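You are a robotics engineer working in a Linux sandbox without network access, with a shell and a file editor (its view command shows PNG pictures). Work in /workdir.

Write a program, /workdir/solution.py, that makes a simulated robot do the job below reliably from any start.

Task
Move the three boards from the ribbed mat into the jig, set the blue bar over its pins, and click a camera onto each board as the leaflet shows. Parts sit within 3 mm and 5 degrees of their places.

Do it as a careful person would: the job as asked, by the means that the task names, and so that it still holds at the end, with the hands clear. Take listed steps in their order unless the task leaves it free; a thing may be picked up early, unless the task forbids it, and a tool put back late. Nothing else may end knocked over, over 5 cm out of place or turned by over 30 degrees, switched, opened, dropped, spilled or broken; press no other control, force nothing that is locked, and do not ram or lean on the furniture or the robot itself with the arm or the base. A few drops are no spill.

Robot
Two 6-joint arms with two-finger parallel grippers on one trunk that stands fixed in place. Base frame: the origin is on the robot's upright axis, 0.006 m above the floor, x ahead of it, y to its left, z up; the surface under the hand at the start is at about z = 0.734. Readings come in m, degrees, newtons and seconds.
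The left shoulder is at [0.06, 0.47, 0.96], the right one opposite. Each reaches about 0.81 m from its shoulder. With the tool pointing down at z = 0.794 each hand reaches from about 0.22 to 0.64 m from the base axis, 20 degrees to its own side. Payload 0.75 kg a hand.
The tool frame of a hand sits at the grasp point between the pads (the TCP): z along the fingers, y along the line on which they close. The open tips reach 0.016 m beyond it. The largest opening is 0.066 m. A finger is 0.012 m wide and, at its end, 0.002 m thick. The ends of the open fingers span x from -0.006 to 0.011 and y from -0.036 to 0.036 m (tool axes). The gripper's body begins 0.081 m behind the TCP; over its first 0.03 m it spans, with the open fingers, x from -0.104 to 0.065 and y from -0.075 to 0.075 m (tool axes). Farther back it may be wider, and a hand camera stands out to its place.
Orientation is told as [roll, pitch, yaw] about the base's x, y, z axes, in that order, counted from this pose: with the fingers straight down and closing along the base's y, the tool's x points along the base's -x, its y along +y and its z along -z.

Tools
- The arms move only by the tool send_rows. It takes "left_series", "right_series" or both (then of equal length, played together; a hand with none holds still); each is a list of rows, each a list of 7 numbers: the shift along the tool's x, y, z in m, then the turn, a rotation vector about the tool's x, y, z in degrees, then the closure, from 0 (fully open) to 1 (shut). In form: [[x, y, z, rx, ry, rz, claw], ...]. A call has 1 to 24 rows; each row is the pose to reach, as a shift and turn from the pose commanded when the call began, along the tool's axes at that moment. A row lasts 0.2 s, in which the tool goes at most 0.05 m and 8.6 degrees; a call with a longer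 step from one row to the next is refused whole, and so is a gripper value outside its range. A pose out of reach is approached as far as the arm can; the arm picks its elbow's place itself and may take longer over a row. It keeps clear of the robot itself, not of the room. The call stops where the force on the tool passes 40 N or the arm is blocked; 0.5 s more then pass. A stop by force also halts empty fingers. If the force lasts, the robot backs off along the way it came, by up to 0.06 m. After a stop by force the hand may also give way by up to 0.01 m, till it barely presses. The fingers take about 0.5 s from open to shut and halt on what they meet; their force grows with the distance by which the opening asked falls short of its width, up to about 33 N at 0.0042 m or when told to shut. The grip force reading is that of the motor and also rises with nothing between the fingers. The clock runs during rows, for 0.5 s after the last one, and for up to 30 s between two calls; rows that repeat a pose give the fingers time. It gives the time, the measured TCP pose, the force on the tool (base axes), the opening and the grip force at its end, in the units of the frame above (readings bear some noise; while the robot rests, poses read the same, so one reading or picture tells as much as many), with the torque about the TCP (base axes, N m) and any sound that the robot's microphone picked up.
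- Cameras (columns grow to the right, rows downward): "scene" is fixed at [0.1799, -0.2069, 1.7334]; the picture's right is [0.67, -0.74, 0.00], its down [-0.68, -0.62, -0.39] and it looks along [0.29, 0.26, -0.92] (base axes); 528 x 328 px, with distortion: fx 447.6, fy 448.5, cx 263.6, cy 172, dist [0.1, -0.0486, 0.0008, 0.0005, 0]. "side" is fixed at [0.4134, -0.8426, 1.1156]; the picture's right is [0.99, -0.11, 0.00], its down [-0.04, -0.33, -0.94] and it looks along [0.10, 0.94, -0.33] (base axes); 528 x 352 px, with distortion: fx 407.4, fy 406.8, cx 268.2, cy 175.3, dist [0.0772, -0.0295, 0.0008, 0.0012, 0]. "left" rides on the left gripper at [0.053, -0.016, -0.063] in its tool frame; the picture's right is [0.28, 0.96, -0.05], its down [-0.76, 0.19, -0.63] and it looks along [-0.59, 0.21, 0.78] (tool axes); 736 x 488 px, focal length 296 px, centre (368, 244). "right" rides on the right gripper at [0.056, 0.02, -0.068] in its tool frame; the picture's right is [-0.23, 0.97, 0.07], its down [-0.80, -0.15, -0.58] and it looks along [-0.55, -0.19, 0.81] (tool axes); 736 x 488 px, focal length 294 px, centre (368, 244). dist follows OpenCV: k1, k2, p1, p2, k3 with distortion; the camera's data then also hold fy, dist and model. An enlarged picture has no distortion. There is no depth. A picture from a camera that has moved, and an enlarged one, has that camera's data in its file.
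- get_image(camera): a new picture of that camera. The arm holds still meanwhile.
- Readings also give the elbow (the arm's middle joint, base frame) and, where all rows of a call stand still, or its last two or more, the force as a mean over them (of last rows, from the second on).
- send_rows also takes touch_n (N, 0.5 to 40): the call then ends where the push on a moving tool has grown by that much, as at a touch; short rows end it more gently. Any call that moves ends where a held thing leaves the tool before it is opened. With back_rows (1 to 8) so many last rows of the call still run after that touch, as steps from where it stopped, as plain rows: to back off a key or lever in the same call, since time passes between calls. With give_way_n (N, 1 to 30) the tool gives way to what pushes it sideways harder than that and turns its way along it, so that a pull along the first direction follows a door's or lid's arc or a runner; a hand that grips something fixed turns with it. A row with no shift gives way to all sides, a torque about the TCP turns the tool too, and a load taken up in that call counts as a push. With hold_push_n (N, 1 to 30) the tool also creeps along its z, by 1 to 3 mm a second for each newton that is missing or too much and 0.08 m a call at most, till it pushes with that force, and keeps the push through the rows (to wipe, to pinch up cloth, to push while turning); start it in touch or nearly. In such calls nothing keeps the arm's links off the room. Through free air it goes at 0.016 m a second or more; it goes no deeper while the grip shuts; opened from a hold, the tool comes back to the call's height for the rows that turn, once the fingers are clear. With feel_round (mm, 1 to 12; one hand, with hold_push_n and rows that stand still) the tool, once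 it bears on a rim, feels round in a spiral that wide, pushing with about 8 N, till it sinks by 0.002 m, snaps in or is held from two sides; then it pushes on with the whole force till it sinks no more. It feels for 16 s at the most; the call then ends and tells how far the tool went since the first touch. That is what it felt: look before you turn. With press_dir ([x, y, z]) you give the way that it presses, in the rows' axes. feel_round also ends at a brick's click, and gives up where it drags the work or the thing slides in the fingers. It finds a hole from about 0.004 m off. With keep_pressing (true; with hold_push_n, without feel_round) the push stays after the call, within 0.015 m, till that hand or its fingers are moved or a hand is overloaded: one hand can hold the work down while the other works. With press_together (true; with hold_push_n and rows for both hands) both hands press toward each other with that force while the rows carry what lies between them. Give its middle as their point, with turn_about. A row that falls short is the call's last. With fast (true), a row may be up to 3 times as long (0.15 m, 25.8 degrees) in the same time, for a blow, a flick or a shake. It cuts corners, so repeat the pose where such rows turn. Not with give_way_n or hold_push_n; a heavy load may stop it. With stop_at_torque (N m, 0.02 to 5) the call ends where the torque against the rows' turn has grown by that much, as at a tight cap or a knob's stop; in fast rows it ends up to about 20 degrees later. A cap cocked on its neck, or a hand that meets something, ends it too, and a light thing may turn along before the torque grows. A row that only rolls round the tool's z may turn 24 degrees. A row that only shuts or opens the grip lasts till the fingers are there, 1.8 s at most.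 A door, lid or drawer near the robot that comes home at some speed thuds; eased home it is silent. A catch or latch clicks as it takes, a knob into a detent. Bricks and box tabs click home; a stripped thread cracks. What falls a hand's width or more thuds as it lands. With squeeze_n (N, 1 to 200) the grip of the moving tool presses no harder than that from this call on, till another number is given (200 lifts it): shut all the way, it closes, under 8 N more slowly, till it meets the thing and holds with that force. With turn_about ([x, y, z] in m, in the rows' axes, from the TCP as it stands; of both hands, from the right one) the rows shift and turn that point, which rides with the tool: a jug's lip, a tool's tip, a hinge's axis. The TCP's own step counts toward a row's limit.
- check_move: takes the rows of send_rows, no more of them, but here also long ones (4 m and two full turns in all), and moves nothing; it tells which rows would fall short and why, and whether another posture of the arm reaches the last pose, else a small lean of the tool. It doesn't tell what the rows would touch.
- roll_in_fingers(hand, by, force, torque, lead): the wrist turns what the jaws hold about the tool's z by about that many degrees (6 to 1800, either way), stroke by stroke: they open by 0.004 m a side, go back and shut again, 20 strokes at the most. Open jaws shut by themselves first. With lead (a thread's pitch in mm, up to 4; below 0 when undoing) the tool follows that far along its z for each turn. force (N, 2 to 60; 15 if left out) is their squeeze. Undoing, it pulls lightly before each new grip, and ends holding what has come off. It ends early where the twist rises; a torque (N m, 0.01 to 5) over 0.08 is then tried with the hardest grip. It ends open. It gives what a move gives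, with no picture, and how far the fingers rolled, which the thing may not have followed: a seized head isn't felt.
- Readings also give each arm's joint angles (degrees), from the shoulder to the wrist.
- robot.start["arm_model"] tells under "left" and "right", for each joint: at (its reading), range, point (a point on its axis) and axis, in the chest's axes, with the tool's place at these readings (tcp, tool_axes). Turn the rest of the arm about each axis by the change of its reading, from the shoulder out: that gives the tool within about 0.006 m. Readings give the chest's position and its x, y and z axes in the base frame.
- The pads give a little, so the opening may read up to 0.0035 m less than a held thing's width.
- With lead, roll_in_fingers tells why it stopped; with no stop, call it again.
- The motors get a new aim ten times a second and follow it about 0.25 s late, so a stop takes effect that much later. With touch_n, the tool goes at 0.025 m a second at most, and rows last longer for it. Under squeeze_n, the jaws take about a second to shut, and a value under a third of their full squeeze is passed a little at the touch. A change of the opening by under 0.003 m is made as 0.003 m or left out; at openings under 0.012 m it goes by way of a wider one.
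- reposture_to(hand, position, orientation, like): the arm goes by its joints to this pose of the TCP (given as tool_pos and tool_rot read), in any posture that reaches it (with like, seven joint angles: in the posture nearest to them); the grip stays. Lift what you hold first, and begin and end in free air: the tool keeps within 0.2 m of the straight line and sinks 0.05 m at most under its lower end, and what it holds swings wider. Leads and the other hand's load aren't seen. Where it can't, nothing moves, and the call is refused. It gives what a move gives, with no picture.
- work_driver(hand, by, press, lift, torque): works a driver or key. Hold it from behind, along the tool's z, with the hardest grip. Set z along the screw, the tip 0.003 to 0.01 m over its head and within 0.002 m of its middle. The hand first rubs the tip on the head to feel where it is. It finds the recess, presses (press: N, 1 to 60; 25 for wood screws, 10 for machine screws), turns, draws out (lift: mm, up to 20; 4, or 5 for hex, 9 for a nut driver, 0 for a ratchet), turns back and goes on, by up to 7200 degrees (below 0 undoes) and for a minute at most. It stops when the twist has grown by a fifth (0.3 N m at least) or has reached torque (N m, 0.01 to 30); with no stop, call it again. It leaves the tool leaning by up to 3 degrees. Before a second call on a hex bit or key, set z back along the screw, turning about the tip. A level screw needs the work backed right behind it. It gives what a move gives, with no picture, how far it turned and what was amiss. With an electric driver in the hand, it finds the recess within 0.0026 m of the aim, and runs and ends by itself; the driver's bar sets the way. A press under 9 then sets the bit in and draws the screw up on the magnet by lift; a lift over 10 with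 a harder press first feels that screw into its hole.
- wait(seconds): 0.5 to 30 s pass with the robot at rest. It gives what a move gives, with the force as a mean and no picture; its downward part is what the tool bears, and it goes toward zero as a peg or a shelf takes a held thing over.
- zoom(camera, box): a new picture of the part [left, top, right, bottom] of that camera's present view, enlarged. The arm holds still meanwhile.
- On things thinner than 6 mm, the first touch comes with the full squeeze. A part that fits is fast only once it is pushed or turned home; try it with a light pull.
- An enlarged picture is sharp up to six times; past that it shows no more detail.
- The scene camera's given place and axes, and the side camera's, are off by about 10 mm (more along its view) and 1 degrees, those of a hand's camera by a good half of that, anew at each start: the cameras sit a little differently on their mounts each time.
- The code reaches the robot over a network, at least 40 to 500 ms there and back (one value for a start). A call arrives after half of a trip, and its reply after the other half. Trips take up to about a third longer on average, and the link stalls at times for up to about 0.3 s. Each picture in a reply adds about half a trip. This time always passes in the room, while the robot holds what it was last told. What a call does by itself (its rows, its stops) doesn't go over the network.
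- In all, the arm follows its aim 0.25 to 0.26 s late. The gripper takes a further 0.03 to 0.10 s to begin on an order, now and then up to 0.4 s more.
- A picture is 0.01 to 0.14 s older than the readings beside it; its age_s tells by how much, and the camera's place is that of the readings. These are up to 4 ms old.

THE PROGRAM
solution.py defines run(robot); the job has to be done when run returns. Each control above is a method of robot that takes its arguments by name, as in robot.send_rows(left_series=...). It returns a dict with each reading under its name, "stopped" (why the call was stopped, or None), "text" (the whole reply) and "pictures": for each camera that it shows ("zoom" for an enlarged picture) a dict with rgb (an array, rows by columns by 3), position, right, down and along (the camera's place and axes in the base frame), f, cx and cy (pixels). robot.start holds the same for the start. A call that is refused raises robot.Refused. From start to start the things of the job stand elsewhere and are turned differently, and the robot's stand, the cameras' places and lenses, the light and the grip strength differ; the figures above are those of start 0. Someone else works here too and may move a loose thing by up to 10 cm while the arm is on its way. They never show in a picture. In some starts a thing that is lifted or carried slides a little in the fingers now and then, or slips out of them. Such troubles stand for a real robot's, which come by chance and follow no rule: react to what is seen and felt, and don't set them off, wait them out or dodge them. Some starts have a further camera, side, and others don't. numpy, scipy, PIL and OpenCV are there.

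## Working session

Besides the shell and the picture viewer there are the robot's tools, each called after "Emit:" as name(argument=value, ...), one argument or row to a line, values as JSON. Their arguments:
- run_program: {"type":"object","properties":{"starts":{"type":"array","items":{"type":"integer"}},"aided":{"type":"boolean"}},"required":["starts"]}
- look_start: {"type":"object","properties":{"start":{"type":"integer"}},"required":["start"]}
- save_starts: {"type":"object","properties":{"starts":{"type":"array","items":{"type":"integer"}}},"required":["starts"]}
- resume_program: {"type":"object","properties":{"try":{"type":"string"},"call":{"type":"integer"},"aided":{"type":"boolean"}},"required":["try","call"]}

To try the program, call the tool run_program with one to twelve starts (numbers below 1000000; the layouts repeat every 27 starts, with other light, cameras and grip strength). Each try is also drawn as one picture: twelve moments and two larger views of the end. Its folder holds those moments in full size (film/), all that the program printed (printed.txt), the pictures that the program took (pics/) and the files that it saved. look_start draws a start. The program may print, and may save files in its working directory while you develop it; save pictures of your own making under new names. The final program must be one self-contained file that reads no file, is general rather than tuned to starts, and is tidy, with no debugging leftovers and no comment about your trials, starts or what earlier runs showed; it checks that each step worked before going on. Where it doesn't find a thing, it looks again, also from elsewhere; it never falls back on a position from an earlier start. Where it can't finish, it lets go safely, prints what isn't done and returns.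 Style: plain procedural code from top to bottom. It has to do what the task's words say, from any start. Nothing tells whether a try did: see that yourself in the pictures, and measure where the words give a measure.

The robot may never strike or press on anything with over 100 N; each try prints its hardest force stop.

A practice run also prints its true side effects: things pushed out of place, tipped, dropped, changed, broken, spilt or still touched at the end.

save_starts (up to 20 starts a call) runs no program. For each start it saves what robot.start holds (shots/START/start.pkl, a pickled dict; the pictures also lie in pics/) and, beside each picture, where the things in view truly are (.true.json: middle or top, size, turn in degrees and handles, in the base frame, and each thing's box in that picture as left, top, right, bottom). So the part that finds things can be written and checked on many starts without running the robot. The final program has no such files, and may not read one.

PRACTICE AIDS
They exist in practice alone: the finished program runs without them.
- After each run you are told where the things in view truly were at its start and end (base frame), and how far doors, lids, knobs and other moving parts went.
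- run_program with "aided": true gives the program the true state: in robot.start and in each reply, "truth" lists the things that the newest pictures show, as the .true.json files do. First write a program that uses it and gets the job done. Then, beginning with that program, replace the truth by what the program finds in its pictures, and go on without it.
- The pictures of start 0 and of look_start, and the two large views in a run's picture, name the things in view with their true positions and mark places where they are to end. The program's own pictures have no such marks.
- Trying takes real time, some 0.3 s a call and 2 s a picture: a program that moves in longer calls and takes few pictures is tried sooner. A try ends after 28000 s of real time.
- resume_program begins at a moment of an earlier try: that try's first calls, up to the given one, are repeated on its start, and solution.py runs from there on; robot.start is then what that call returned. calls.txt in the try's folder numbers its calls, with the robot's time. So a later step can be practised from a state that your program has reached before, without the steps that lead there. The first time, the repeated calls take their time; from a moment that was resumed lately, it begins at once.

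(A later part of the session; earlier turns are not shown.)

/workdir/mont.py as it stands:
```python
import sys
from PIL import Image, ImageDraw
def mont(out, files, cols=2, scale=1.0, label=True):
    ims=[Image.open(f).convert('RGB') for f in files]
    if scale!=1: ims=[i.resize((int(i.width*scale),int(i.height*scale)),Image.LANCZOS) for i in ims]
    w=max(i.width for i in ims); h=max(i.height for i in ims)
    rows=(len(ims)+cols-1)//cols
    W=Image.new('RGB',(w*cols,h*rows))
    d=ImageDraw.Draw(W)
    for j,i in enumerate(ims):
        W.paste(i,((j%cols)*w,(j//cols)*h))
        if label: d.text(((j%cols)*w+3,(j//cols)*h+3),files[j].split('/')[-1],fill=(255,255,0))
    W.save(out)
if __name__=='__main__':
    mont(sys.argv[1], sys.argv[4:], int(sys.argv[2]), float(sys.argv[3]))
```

View /workdir/v/a.png

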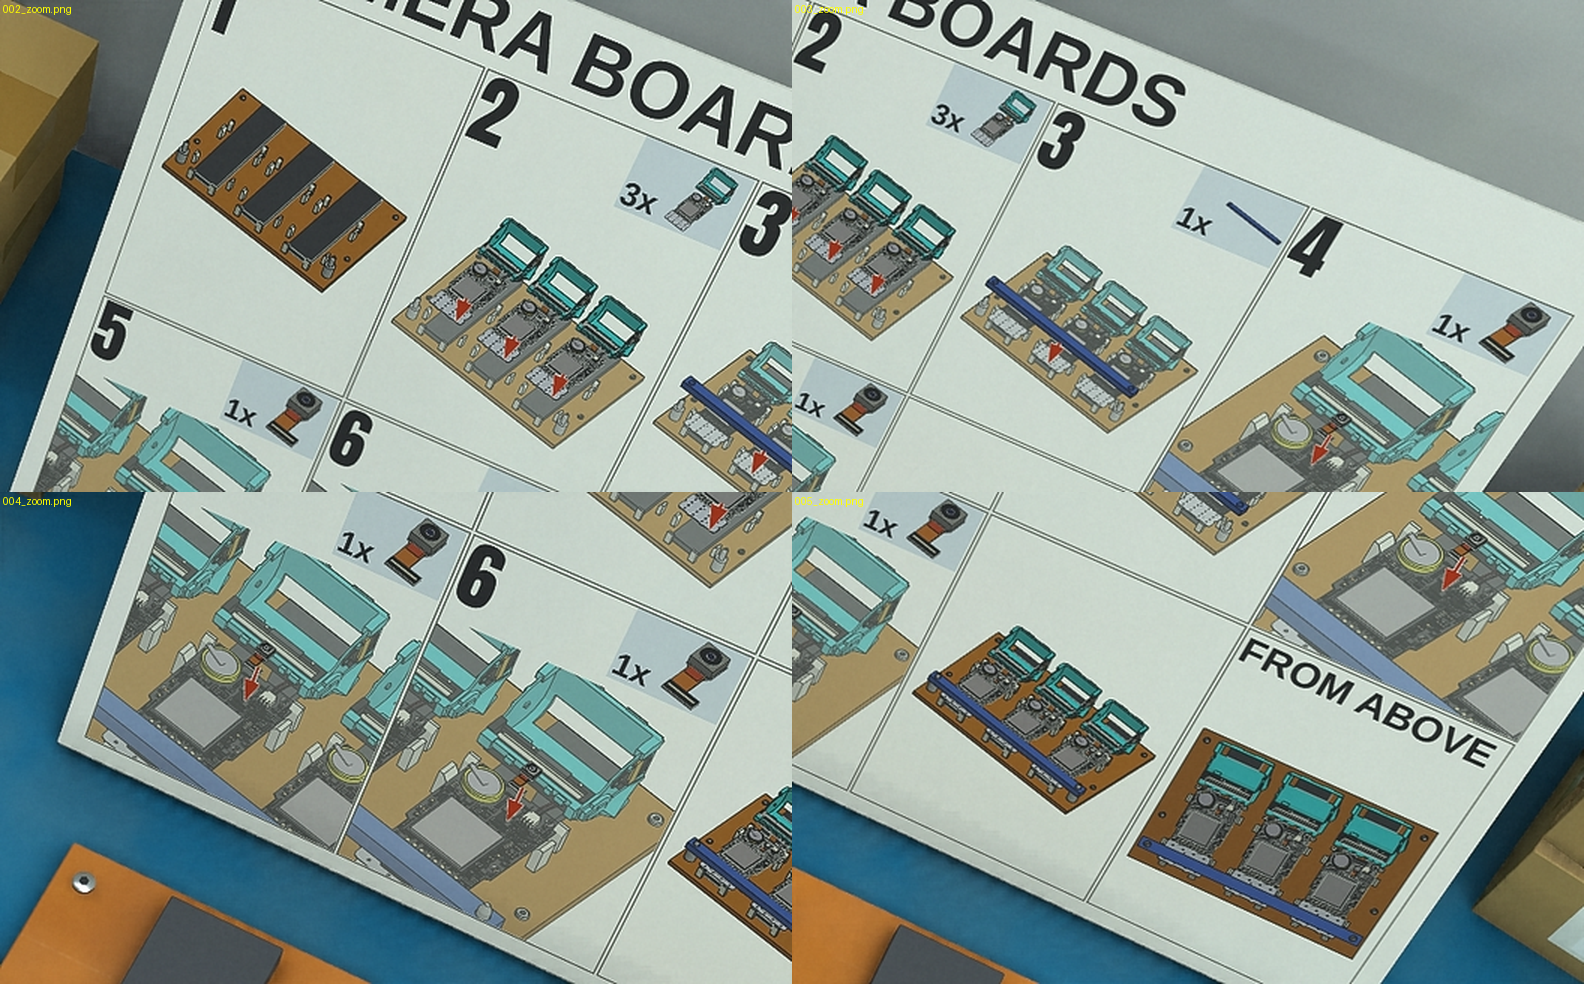

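View /workdir/v/b.png

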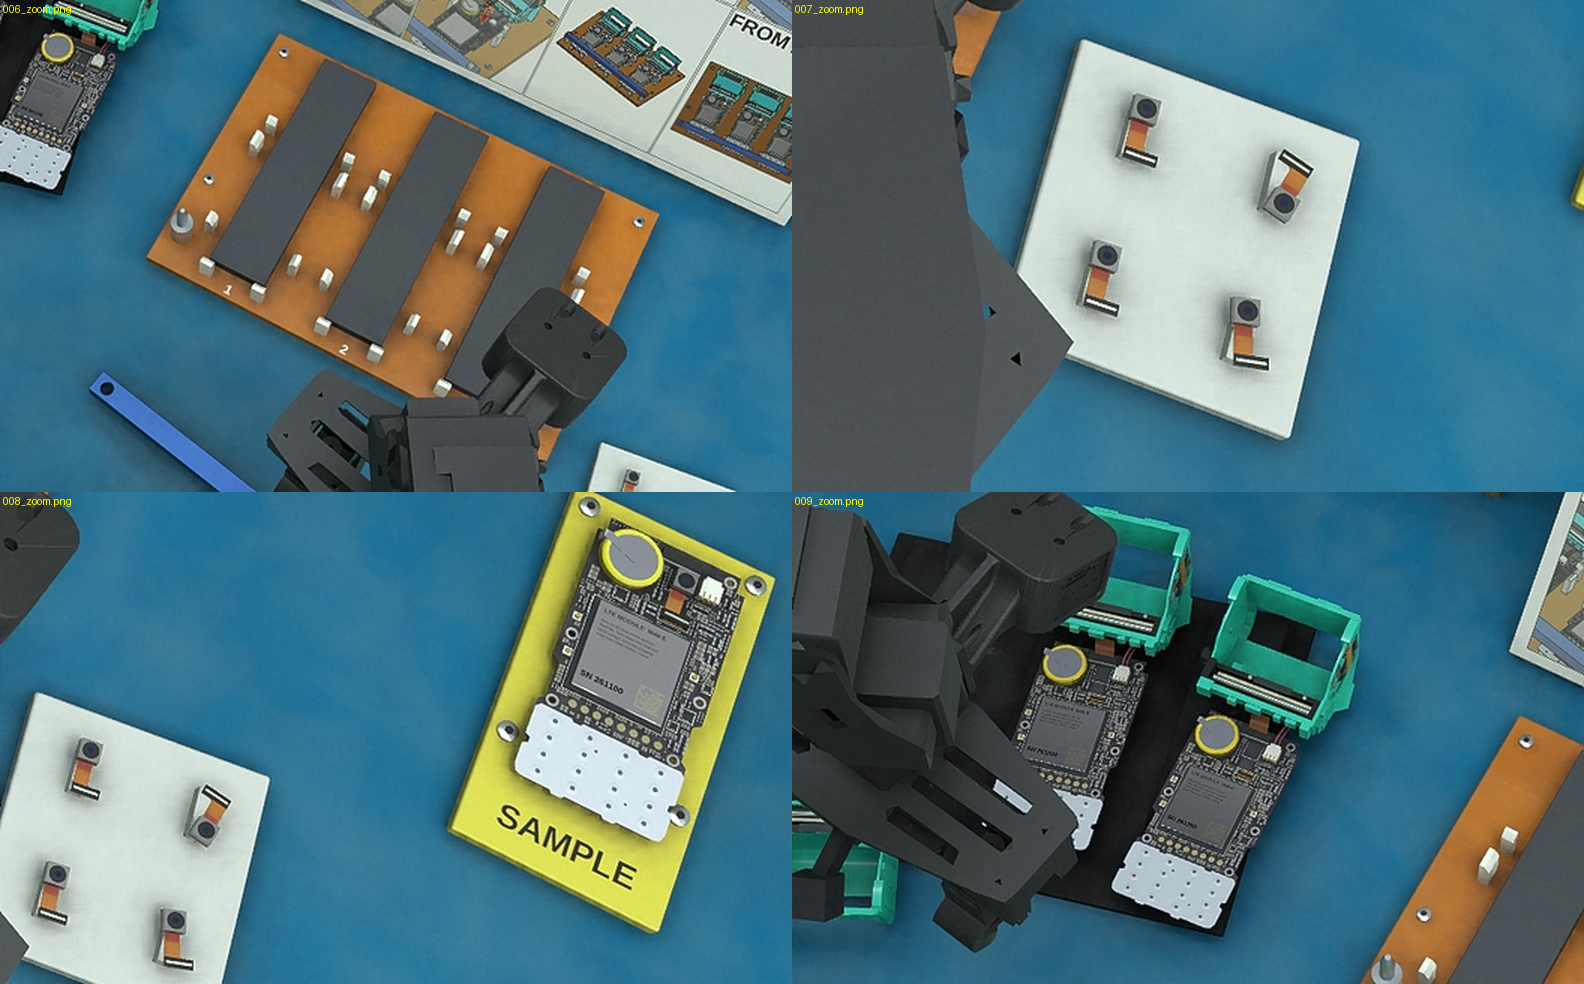

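View /workdir/v/c.png

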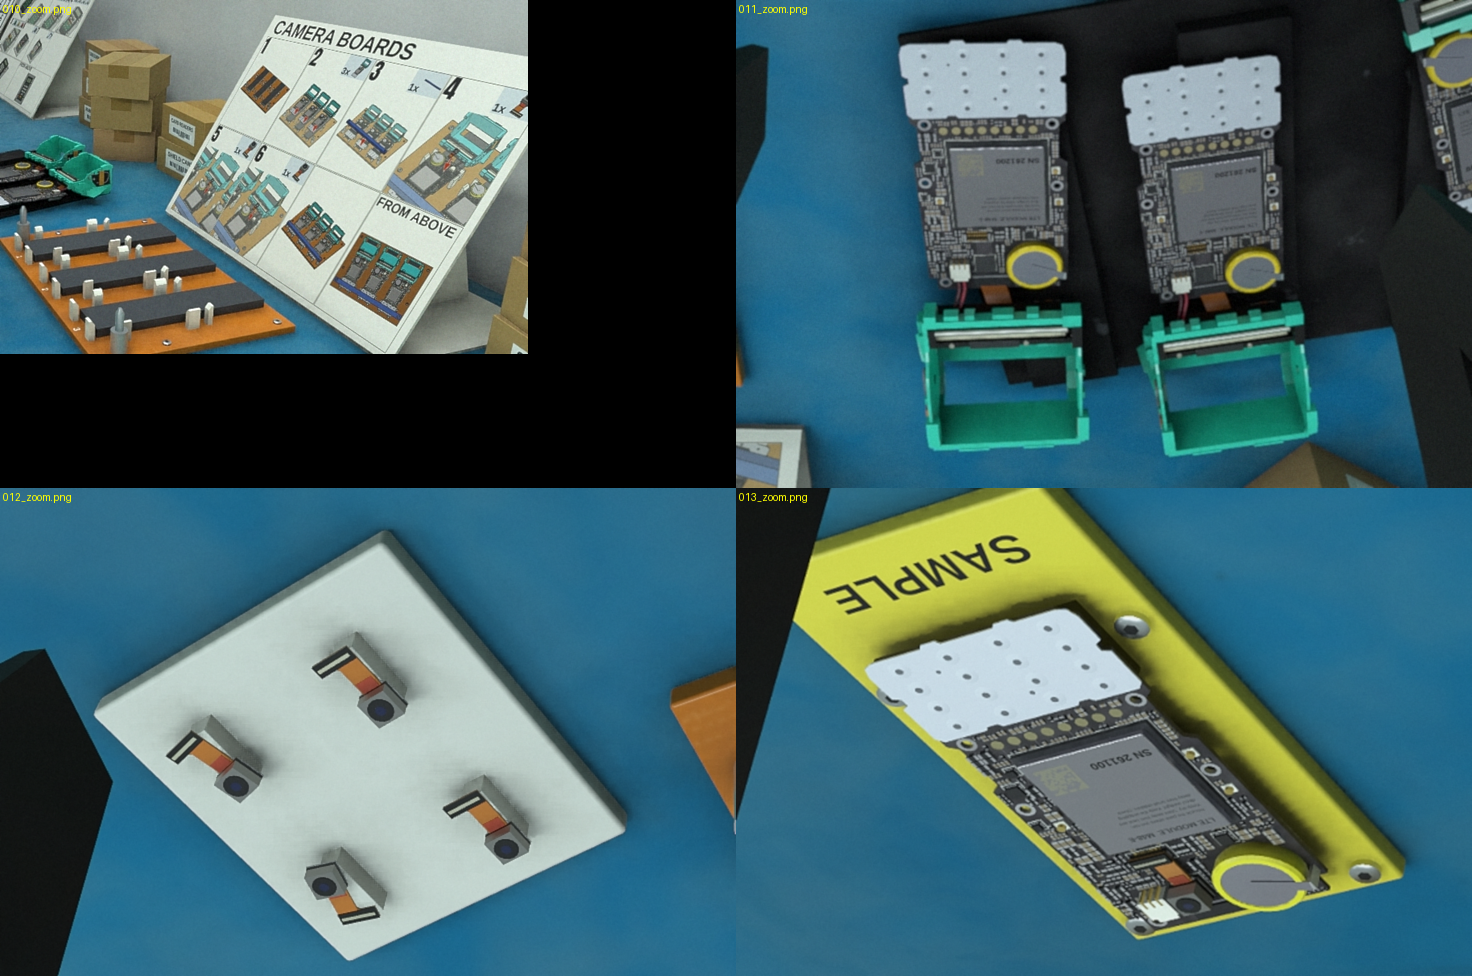

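```bash
cd /workdir
cat > stats.py <<'E'
import pickle,json,glob,numpy as np,cv2
def ray(p,uv):
    K=np.array([[p['f'],0,p['cx']],[0,p.get('fy',p['f']),p['cy']],[0,0,1]])
    n=cv2.undistortPoints(np.asarray(uv,float).reshape(-1,1,2),K,np.asarray(p.get('dist',np.zeros(5)),float)).reshape(-1,2)
    return n[:,:1]*p['right']+n[:,1:]*p['down']+p['along']
def hit(p,uv,z):
    d=ray(p,uv); return p['position']+d*((z-p['position'][2])/d[:,2:])
def proj(p,X):
    Y=(X-p['position'])@np.array([p['right'],p['down'],p['along']]).T
    K=np.array([[p['f'],0,p['cx']],[0,p.get('fy',p['f']),p['cy']],[0,0,1]])
    return cv2.projectPoints(Y.reshape(-1,1,3),np.zeros(3),np.zeros(3),K,np.asarray(p.get('dist',np.zeros(5)),float))[0].reshape(-1,2)
def truth(i):
    seen={}
    for f in glob.glob(f'/workdir/shots/{i}/pics/*.true.json'):
        for t in json.load(open(f))['things']:
            t.pop('box',None); seen[json.dumps(t)]=t
    return list(seen.values())
if __name__=='__main__':
  tiles=[]
  for i in range(27):
    s=pickle.load(open(f'shots/{i}/start.pkl','rb')); T=truth(i)
    p=s['pictures']['scene']
    z=[t for t in T if t['name']=='hold-down bar'][0]['foot_top_z'][0]
    xs=np.arange(0.9,0.15,-0.002); ys=np.arange(0.55,-0.55,-0.002)
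    X=np.stack(np.broadcast_arrays(xs[:,None],ys[None,:],z+0.01),-1).reshape(-1,3)
    uv=proj(p,X).reshape(len(xs),len(ys),2).astype(np.float32)
    im=cv2.remap(p['rgb'],uv[...,0],uv[...,1],cv2.INTER_LINEAR)
    for sy in (0.47,-0.47):
        cv2.circle(im,(int((0.55-sy)/0.002),int((0.9-0.06)/0.002)),300,(255,255,0),1)
    cv2.putText(im,str(i),(5,25),0,1,(255,0,0),2)
    tiles.append(im)
    print(i,z,list(s['pictures']),s['arm_model']['left']['point'][1],s['chest position'],s['left_tool_pos'],s['right_tool_pos'],[(t['centre'][:2],t['yaw']) for t in T if t['name']=='terminal board'])
  for k in range(3):
    W=np.vstack([np.hstack(tiles[k*9+r*3:k*9+r*3+3]) for r in range(3)])
    cv2.imwrite(f'v/top{k}.png',W[...,::-1])
E
python3 stats.py
```

```text
0 0.734 ['scene', 'right', 'left', 'side'] [0.06, 0.47, 0.0] [-0.0001, -0.0002, 0.9598] [0.3239, 0.1434, 1.0113] [0.3526, -0.2242, 1.0018] [([0.418, 0.369], 130.0), ([0.481, 0.261], -63.0), ([0.5, 0.171], -72.0)]
1 0.749 ['scene', 'right', 'left', 'side'] [0.06, 0.47, 0.0] [0.0001, 0.0001, 0.96] [0.3356, 0.1099, 1.0392] [0.2697, -0.1045, 1.0791] [([0.411, 0.338], -77.0), ([0.417, 0.236], 95.0), ([0.432, 0.141], -83.0)]
2 0.738 ['scene', 'right', 'left', 'side'] [0.06, 0.47, 0.0] [-0.0, -0.0001, 0.9602] [0.3443, 0.0769, 0.9655] [0.3038, -0.1807, 1.0715] [([0.563, 0.262], -89.0), ([0.557, 0.159], 68.0), ([0.534, 0.057], 75.0)]
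3 0.738 ['scene', 'right', 'left', 'side'] [0.06, 0.47, 0.0] [0.0, -0.0002, 0.9601] [0.3339, 0.1146, 1.0106] [0.2673, -0.1095, 1.08] [([0.49, 0.364], -77.0), ([0.506, 0.283], 112.0), ([0.564, 0.165], 97.0)]
4 0.743 ['scene', 'right', 'left', 'side'] [0.06, 0.47, 0.0] [0.0002, -0.0001, 0.9599] [0.3559, 0.2185, 1.0276] [0.3353, -0.1078, 1.0162] [([0.461, 0.45], 119.0), ([0.493, 0.359], 114.0), ([0.524, 0.255], -44.0)]
5 0.735 ['scene', 'right', 'left', 'side'] [0.06, 0.47, 0.0] [-0.0, -0.0001, 0.96] [0.325, 0.1402, 1.0278] [0.2652, -0.1147, 1.0665] [([0.403, 0.427], 129.0), ([0.457, 0.343], 120.0), ([0.516, 0.266], 123.0)]
6 0.741 ['scene', 'right', 'left', 'side'] [0.06, 0.47, 0.0] [-0.0001, 0.0, 0.96] [0.3458, 0.069, 0.9672] [0.4061, -0.3049, 1.0674] [([0.508, 0.247], 86.0), ([0.494, 0.163], -91.0), ([0.475, 0.069], 80.0)]
7 0.737 ['scene', 'right', 'left', 'side'] [0.06, 0.47, 0.0] [0.0002, -0.0, 0.9599] [0.3435, 0.0816, 1.0227] [0.3502, -0.2272, 1.0654] [([0.425, 0.294], 75.0), ([0.429, 0.2], 91.0), ([0.425, 0.1], 95.0)]
8 0.737 ['scene', 'right', 'left', 'side'] [0.06, 0.47, 0.0] [0.0001, 0.0001, 0.96] [0.2851, 0.0451, 1.042] [0.404, -0.3711, 1.0523] [([0.383, 0.241], 82.0), ([0.39, 0.158], 90.0), ([0.372, 0.079], -91.0)]
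9 0.741 ['scene', 'right', 'left', 'side'] [0.06, 0.47, 0.0] [0.0001, 0.0001, 0.9601] [0.3392, 0.0998, 1.0237] [0.3345, -0.2512, 1.081] [([0.566, 0.341], 71.0), ([0.558, 0.234], 69.0), ([0.519, 0.149], 83.0)]
10 0.738 ['scene', 'right', 'left', 'side'] [0.06, 0.47, 0.0] [0.0, 0.0001, 0.9598] [0.2887, 0.0113, 1.0372] [0.3628, -0.316, 1.0318] [([0.471, 0.2], 89.0), ([0.457, 0.1], 87.0), ([0.474, -0.005], 106.0)]
11 0.746 ['scene', 'right', 'left', 'side'] [0.06, 0.47, 0.0] [-0.0001, -0.0002, 0.9601] [0.2697, 0.1064, 1.061] [0.3539, -0.2208, 1.0522] [([0.495, 0.341], 73.0), ([0.471, 0.247], 100.0), ([0.466, 0.154], -87.0)]
12 0.744 ['scene', 'right', 'left', 'side'] [0.06, 0.47, 0.0] [0.0, -0.0, 0.96] [0.3444, 0.0759, 1.0317] [0.3881, -0.3098, 1.032] [([0.528, 0.283], 75.0), ([0.546, 0.175], 81.0), ([0.539, 0.096], 82.0)]
13 0.735 ['scene', 'right', 'left', 'side'] [0.06, 0.47, 0.0] [-0.0001, -0.0001, 0.9601] [0.268, 0.1098, 1.0595] [0.3362, -0.1062, 1.0419] [([0.431, 0.408], 102.0), ([0.494, 0.324], 93.0), ([0.504, 0.249], -85.0)]
14 0.737 ['scene', 'right', 'left', 'side'] [0.06, 0.47, 0.0] [-0.0, -0.0001, 0.9599] [0.3442, 0.0765, 1.0028] [0.3421, -0.24, 1.0807] [([0.518, 0.286], 64.0), ([0.489, 0.171], 72.0), ([0.432, 0.088], 80.0)]
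15 0.748 ['scene', 'right', 'left', 'side'] [0.06, 0.47, 0.0] [-0.0, 0.0, 0.9599] [0.2926, 0.2004, 1.104] [0.3452, -0.0649, 0.9748] [([0.469, 0.46], 101.0), ([0.478, 0.382], 101.0), ([0.511, 0.27], 93.0)]
16 0.738 ['scene', 'right', 'left', 'side'] [0.06, 0.47, 0.0] [-0.0001, -0.0001, 0.9599] [0.3391, 0.0975, 1.0025] [0.355, -0.22, 1.0179] [([0.532, 0.316], 94.0), ([0.53, 0.2], -86.0), ([0.521, 0.104], 79.0)]
17 0.74 ['scene', 'right', 'left', 'side'] [0.06, 0.47, 0.0] [0.0001, 0.0, 0.9599] [0.2738, 0.095, 1.0821] [0.2592, -0.1285, 1.0935] [([0.622, 0.333], 66.0), ([0.611, 0.256], 69.0), ([0.573, 0.149], 69.0)]
18 0.747 ['scene', 'right', 'left', 'side'] [0.06, 0.47, 0.0] [0.0, -0.0001, 0.9601] [0.3517, 0.0267, 0.9726] [0.3467, -0.2336, 1.0365] [([0.542, 0.242], 50.0), ([0.498, 0.162], -135.0), ([0.446, 0.094], -132.0)]
19 0.731 ['scene', 'right', 'left', 'side'] [0.06, 0.47, 0.0] [-0.0001, -0.0, 0.96] [0.3907, 0.1459, 0.958] [0.3508, -0.2271, 1.0412] [([0.577, 0.315], 63.0), ([0.566, 0.224], 82.0), ([0.567, 0.12], -86.0)]
20 0.741 ['scene', 'right', 'left', 'side'] [0.06, 0.47, 0.0] [0.0, -0.0002, 0.9598] [0.2701, 0.1052, 1.0741] [0.3274, -0.1325, 1.0107] [([0.469, 0.413], 80.0), ([0.458, 0.315], 81.0), ([0.47, 0.198], -97.0)]
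21 0.739 ['scene', 'right', 'left', 'side'] [0.06, 0.47, 0.0] [-0.0, -0.0, 0.9601] [0.3462, 0.0698, 1.0012] [0.4305, -0.3797, 1.0398] [([0.466, 0.261], 80.0), ([0.466, 0.17], 88.0), ([0.475, 0.061], 96.0)]
22 0.74 ['scene', 'right', 'left', 'side'] [0.06, 0.47, 0.0] [-0.0001, 0.0, 0.96] [0.3424, 0.0846, 0.9665] [0.3376, -0.2477, 1.0602] [([0.482, 0.271], -90.0), ([0.462, 0.185], 88.0), ([0.486, 0.076], -88.0)]
23 0.731 ['scene', 'right', 'left', 'side'] [0.06, 0.47, 0.0] [0.0001, -0.0001, 0.96] [0.2888, 0.0155, 1.0434] [0.3778, -0.2899, 1.0151] [([0.619, 0.233], -133.0), ([0.542, 0.173], 33.0), ([0.484, 0.077], 42.0)]
24 0.732 ['scene', 'right', 'left', 'side'] [0.06, 0.47, 0.0] [-0.0004, -0.0, 0.96] [0.3283, 0.1303, 1.024] [0.3277, -0.1297, 1.0342] [([0.527, 0.359], 95.0), ([0.563, 0.25], 99.0), ([0.544, 0.154], -71.0)]
25 0.742 ['scene', 'right', 'left', 'side'] [0.06, 0.47, 0.0] [-0.0001, -0.0, 0.96] [0.3491, 0.0501, 0.9959] [0.4578, -0.3002, 0.9973] [([0.507, 0.274], 63.0), ([0.464, 0.189], 81.0), ([0.466, 0.077], 82.0)]
26 0.74 ['scene', 'right', 'left', 'side'] [0.06, 0.47, 0.0] [0.0002, 0.0, 0.9601] [0.3652, 0.2031, 1.0219] [0.3159, -0.1581, 1.031] [([0.376, 0.375], 92.0), ([0.395, 0.284], 99.0), ([0.418, 0.162], 111.0)]
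```

View /workdir/v/top0.png

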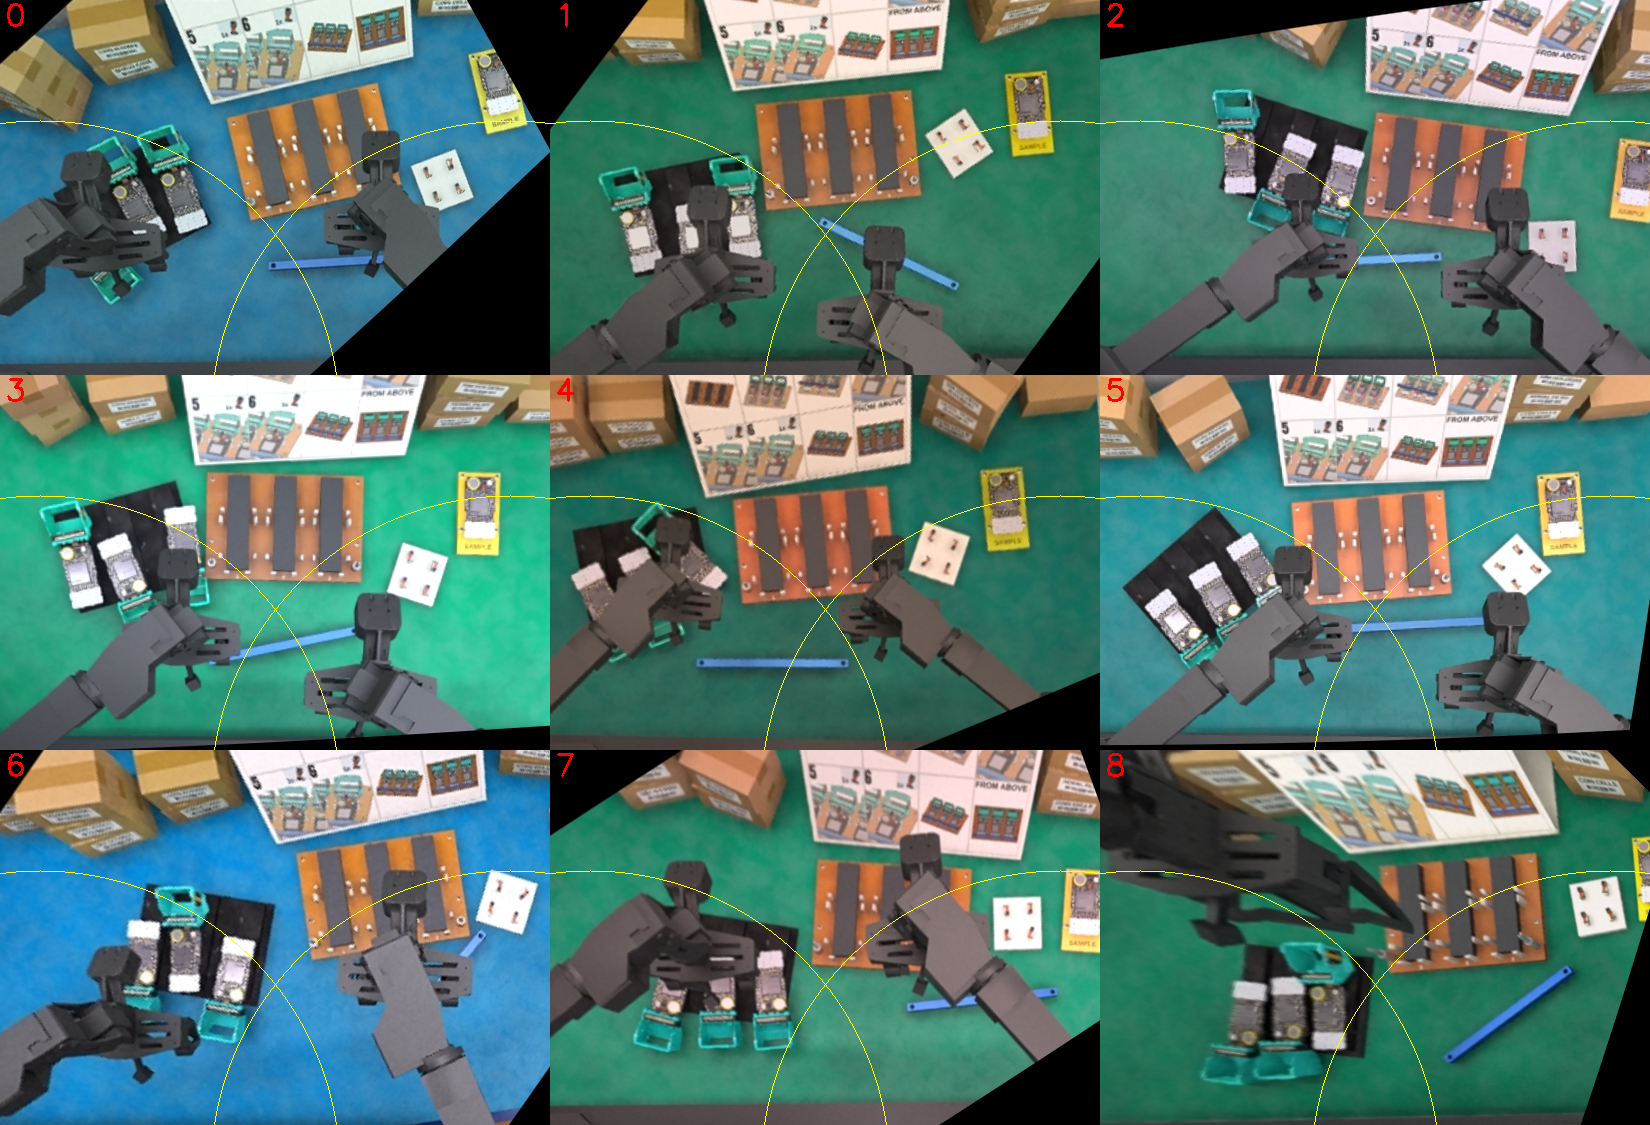

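View /workdir/v/top1.png

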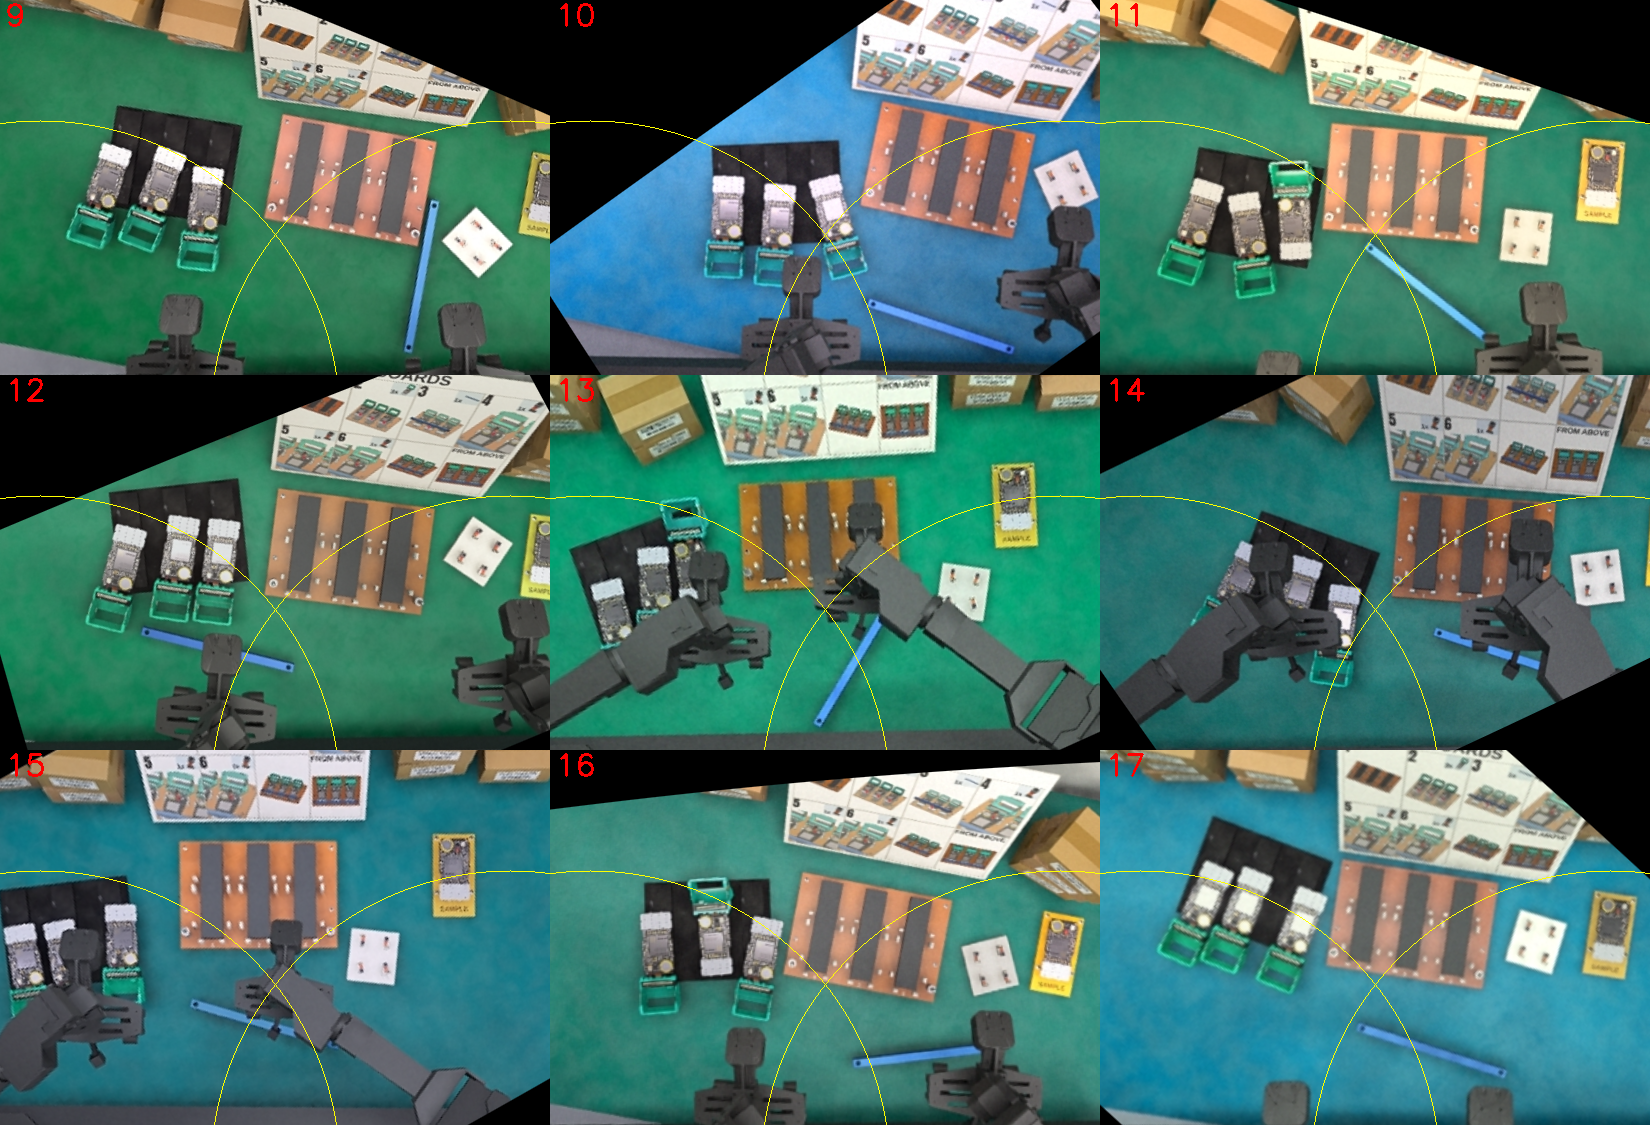

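View /workdir/v/top2.png

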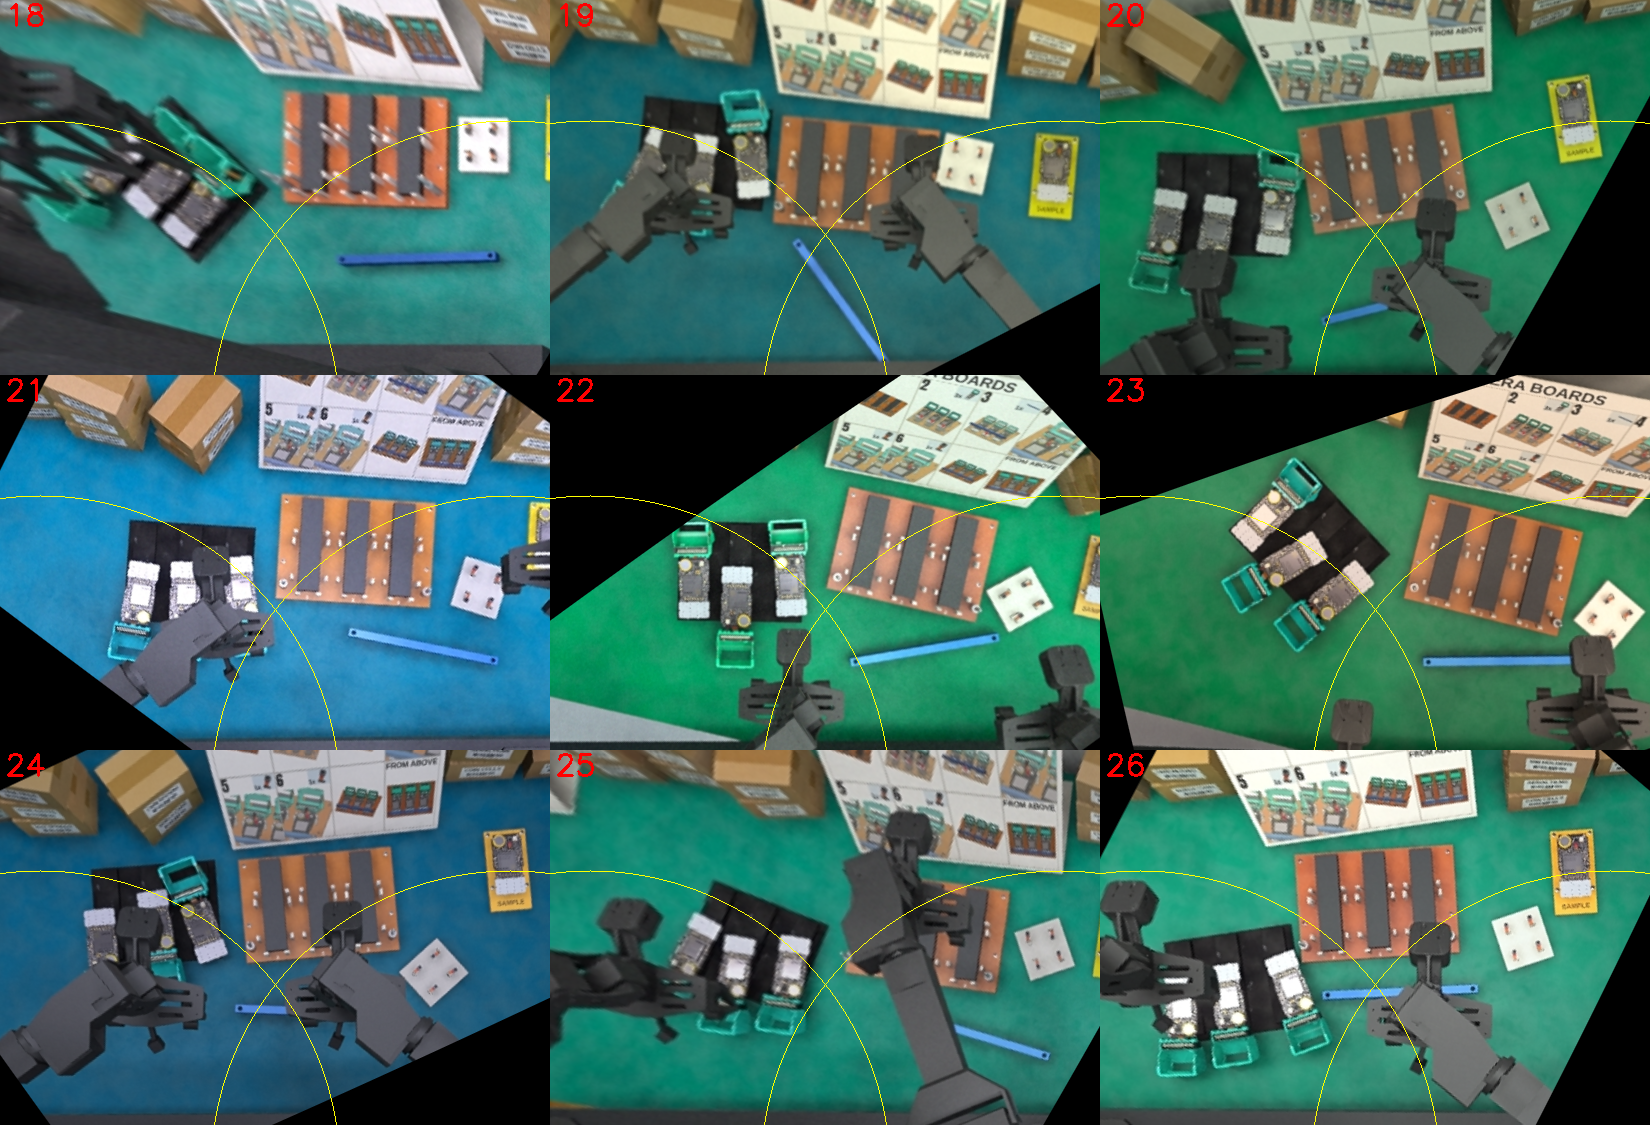

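```bash
cd /workdir; cat > lib.py <<'E'
import numpy as np, time
from scipy.spatial.transform import Rotation as Rot
R0=np.diag([-1.,1,-1])
def rpy(r,p,y): return Rot.from_euler('xyz',[r,p,y],degrees=True).as_matrix()@R0
def pose(R,p):
    T=np.eye(4);T[:3,:3]=R;T[:3,3]=p;return T
def rv(R): return Rot.from_matrix(R).as_rotvec()
def ex(v): return Rot.from_rotvec(v).as_matrix()
inv=np.linalg.inv
class Rig:
    def __init__(s,robot):
        s.r=robot; s.last=robot.start; s.claw={'left':0,'right':0}
        s.cmd={h:pose(R0,np.array(s.last[h+'_tool_pos'])) for h in ('left','right')}
    def read(s,h): return pose(rpy(*s.last[h+'_tool_rot']),s.last[h+'_tool_pos'])
    def rows(s,h,poses,claw=None,**kw):
        if claw is not None: s.claw[h]=claw
        for i in range(0,len(poses),24):
            rows=[]
            for T in poses[i:i+24]:
                D=inv(s.cmd[h])@T
                rows.append([*D[:3,3],*np.degrees(rv(D[:3,:3])),s.claw[h]])
            s.last=s.r.send_rows(**{h+'_series':np.array(rows).tolist()},**kw)
            s.cmd[h]=poses[i:i+24][-1]
        return s.last
    def path(s,A,B,step=0.04,turn=7):
        w=rv(B[:3,:3]@A[:3,:3].T); d=B[:3,3]-A[:3,3]
        n=int(max(1,np.ceil(np.linalg.norm(d)/step),np.ceil(np.degrees(np.linalg.norm(w))/turn)))
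        return [pose(ex(w*k/n)@A[:3,:3],A[:3,3]+d*k/n) for k in range(1,n+1)]
    def go(s,h,T,claw=None,step=0.04,hold=0,**kw):
        P=s.path(s.cmd[h],T,step); return s.rows(h,P+[P[-1]]*hold,claw,**kw)
E
cat > solution.py <<'E'
import sys,os; sys.path.insert(0,'/workdir')
from lib import *
def run(robot):
    print(os.getcwd(), os.listdir('.'))
    g=Rig(robot)
    t=time.time()
    r=g.go('right',pose(rpy(0,0,0),[0.42,-0.3,0.90]))
    print(r['text'],list(r['pictures']),time.time()-t)
    print([k for k in r])
    def show(tag):
        l=g.last; print(tag,round(time.time()-t,1),l['time'],np.round((np.array(l['right_tool_pos'])-g.cmd['right'][:3,3])*1000,1),l['right_tool_pos'],l['right_tool_rot'],l['right_contact_force'],l['right_joint angles'],list(l['pictures']))
    show('a')
    g.last=robot.wait(seconds=1); show('w')
    g.last=robot.wait(seconds=1); show('w')
    for ax in (0,1,2):
        for d in [1,1,1,1,1,-1,-1,-1,-1,-1,-1]:
            T=g.cmd['right'].copy(); T[ax,3]+=d*0.001
            g.go('right',T); show(f'{ax} {d}')
    print(robot.check_move(right_series=[[-0.4,0,0,0,0,0,0]]))
    r=robot.get_image(camera='right'); print(r.keys(), r['text'])
E
```

```text
(no output)
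```

Emit:
run_program(
  starts=[10],
)

```text
start 10: the program ran to its end; ended at 42 s after 38 calls; force stops 0; side effects: none; picture: runs/005_start10/film.png
truly, at the start (base frame, m): terminal board middle [0.471, 0.2, 0.758], turned 89.0 degrees; terminal board middle [0.457, 0.1, 0.758], turned 87.0 degrees; terminal board middle [0.474, -0.005, 0.758], turned 106.0 degrees; hold-down bar middle [0.243, -0.226, 0.747], turned -107.0 degrees; scanner camera module middle [0.499, -0.463, 0.755], turned -61.0 degrees; scanner camera module middle [0.519, -0.505, 0.755], turned -63.0 degrees; scanner camera module middle [0.546, -0.438, 0.755], turned 112.0 degrees; scanner camera module middle [0.562, -0.485, 0.755], turned 118.0 degrees; third receipt printer middle [0.382, -0.03, 0.762], turned to -12.9 degrees (shut 0.0, open 40.0); second receipt printer middle [0.361, 0.106, 0.762], turned to -12.9 degrees (shut 0.0, open 40.0); first receipt printer middle [0.375, 0.203, 0.762], turned to -12.9 degrees (shut 0.0, open 40.0); ribbed foam mat middle [0.501, 0.104, 0.745], turned -86.0 degrees; module rest middle [0.532, -0.472, 0.746], turned -65.0 degrees
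truly, at the end (base frame, m): terminal board middle [0.471, 0.2, 0.758], turned 89.0 degrees; terminal board middle [0.457, 0.1, 0.758], turned 87.0 degrees; terminal board middle [0.474, -0.005, 0.758], turned 106.0 degrees; hold-down bar middle [0.243, -0.226, 0.747], turned -107.0 degrees; scanner camera module middle [0.499, -0.463, 0.755], turned -61.0 degrees; scanner camera module middle [0.519, -0.505, 0.755], turned -63.0 degrees; scanner camera module middle [0.546, -0.438, 0.755], turned 112.0 degrees; scanner camera module middle [0.562, -0.485, 0.755], turned 118.0 degrees; module rest middle [0.532, -0.472, 0.746], turned -65.0 degrees; third receipt printer middle [0.382, -0.03, 0.762], turned to -12.9 degrees (shut 0.0, open 40.0); second receipt printer middle [0.361, 0.106, 0.762], turned to -12.9 degrees (shut 0.0, open 40.0); first receipt printer middle [0.375, 0.203, 0.762], turned to -12.9 degrees (shut 0.0, open 40.0); camera leaflet middle [0.779, -0.262, 0.871], turned -98.0 degrees; ribbed foam mat middle [0.501, 0.104, 0.745], turned -86.0 degrees; carton of sim holders middle [0.742, -0.606, 0.876], turned -109.0 degrees
truly, parts that move: third receipt printer turns from 0 (shut) to 40 (open) degrees: -12.9 at the start, -12.9 to -12.9 on the way, -12.9 at the end; second receipt printer turns from 0 (shut) to 40 (open) degrees: -12.9 at the start, -12.9 to -12.9 on the way, -12.9 at the end; first receipt printer turns from 0 (shut) to 40 (open) degrees: -12.9 at the start, -12.9 to -12.9 on the way, -12.9 at the end
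.8, -0.8] [25.7, 15.2, 0.0, 102.1, 0.1, 64.3, 25.5] []
1 -1 11.2 25.6 [-1.4  0.5 -3.6] [0.4176, -0.2975, 0.8964] [-0.6, 1.4, 0.1] [2.8, 1.6, 0.2] [25.7, 15.2, 0.0, 102.2, 0.1, 64.2, 25.5] []
1 -1 11.7 26.7 [-1.7  1.3 -3.9] [0.4173, -0.2977, 0.8961] [-0.6, 1.5, 0.1] [2.5, 1.6, -0.9] [25.7, 15.2, 0.0, 102.3, 0.1, 64.2, 25.5] []
1 -1 12.3 27.8 [-2.   2.2 -4. ] [0.417, -0.2978, 0.896] [-0.7, 1.5, 0.2] [2.2, 1.6, -1.0] [25.7, 15.2, 0.0, 102.3, 0.1, 64.2, 25.4] []
1 -1 12.7 28.9 [-1.6  2.3 -4.1] [0.4174, -0.2987, 0.8959] [-0.7, 1.5, 0.2] [1.7, 2.0, 0.2] [25.6, 15.2, 0.0, 102.3, 0.1, 64.2, 25.3] []
2 1 13.2 29.9 [-1.6  1.8 -5.1] [0.4174, -0.2992, 0.8959] [-0.7, 1.6, 0.2] [1.9, 0.5, 0.0] [25.5, 15.2, 0.0, 102.3, 0.1, 64.3, 25.2] []
2 1 13.6 31.0 [-1.9  1.  -5.9] [0.4171, -0.3, 0.8961] [-0.7, 1.7, 0.2] [2.4, 0.8, -0.7] [25.4, 15.1, 0.0, 102.3, 0.1, 64.4, 25.2] []
2 1 14.1 32.1 [-2.3  0.9 -6.2] [0.4167, -0.3001, 0.8968] [-0.8, 1.8, 0.2] [2.2, 1.2, -0.7] [25.4, 15.0, 0.0, 102.3, 0.1, 64.6, 25.2] []
2 1 14.7 33.2 [-2.8  0.7 -7.2] [0.4162, -0.3003, 0.8968] [-0.8, 1.9, 0.2] [1.0, 1.2, -1.1] [25.4, 15.0, 0.0, 102.3, 0.1, 64.8, 25.2] []
2 1 15.1 34.3 [-3.   0.4 -7.5] [0.416, -0.3006, 0.8975] [-0.8, 1.9, 0.2] [1.7, 1.2, -0.9] [25.4, 14.9, 0.0, 102.3, 0.1, 64.9, 25.2] []
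2 -1 15.6 35.4 [-2.9  0.4 -6. ] [0.4161, -0.3006, 0.898] [-0.8, 1.9, 0.2] [1.5, -0.6, -1.6] [25.4, 14.9, 0.0, 102.3, 0.1, 64.9, 25.2] []
2 -1 16.0 36.5 [-2.6  0.5 -5. ] [0.4164, -0.3005, 0.898] [-0.8, 1.8, 0.2] [1.7, 1.3, -0.4] [25.4, 14.9, 0.0, 102.3, 0.1, 64.8, 25.2] []
2 -1 16.4 37.6 [-2.2  0.5 -4.2] [0.4168, -0.3005, 0.8978] [-0.7, 1.6, 0.2] [3.1, 1.1, -0.5] [25.4, 14.8, 0.0, 102.4, 0.1, 64.6, 25.2] []
2 -1 17.0 38.7 [-1.7  0.8 -3.2] [0.4173, -0.3002, 0.8978] [-0.6, 1.5, 0.2] [2.8, 1.8, -0.1] [25.4, 14.8, 0.0, 102.4, 0.1, 64.4, 25.2] []
2 -1 17.6 39.9 [-1.4  1.2 -2.2] [0.4176, -0.2998, 0.8978] [-0.6, 1.4, 0.2] [1.4, 0.5, -0.5] [25.4, 14.8, 0.0, 102.4, 0.1, 64.3, 25.2] []
2 -1 18.0 41.0 [-1.4  1.1 -1.7] [0.4176, -0.2999, 0.8973] [-0.5, 1.3, 0.2] [1.5, 1.2, 1.2] [25.4, 14.8, 0.0, 102.5, 0.1, 64.1, 25.2] []
{'stopped': None, 'text': 'right hand would fall short: row 1 (row 1: the arm is stretched; short by 0.196 m and 0.0 degrees; no clear posture reaches the last pose from here)', 'right hand would fall short': 'row 1 (row 1: the arm is stretched; short by 0.196 m and 0.0 degrees; no clear posture reaches the last pose from here)', 'pictures': {}}
dict_keys(['stopped', 'text', 'taken', 'pictures']) taken
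```

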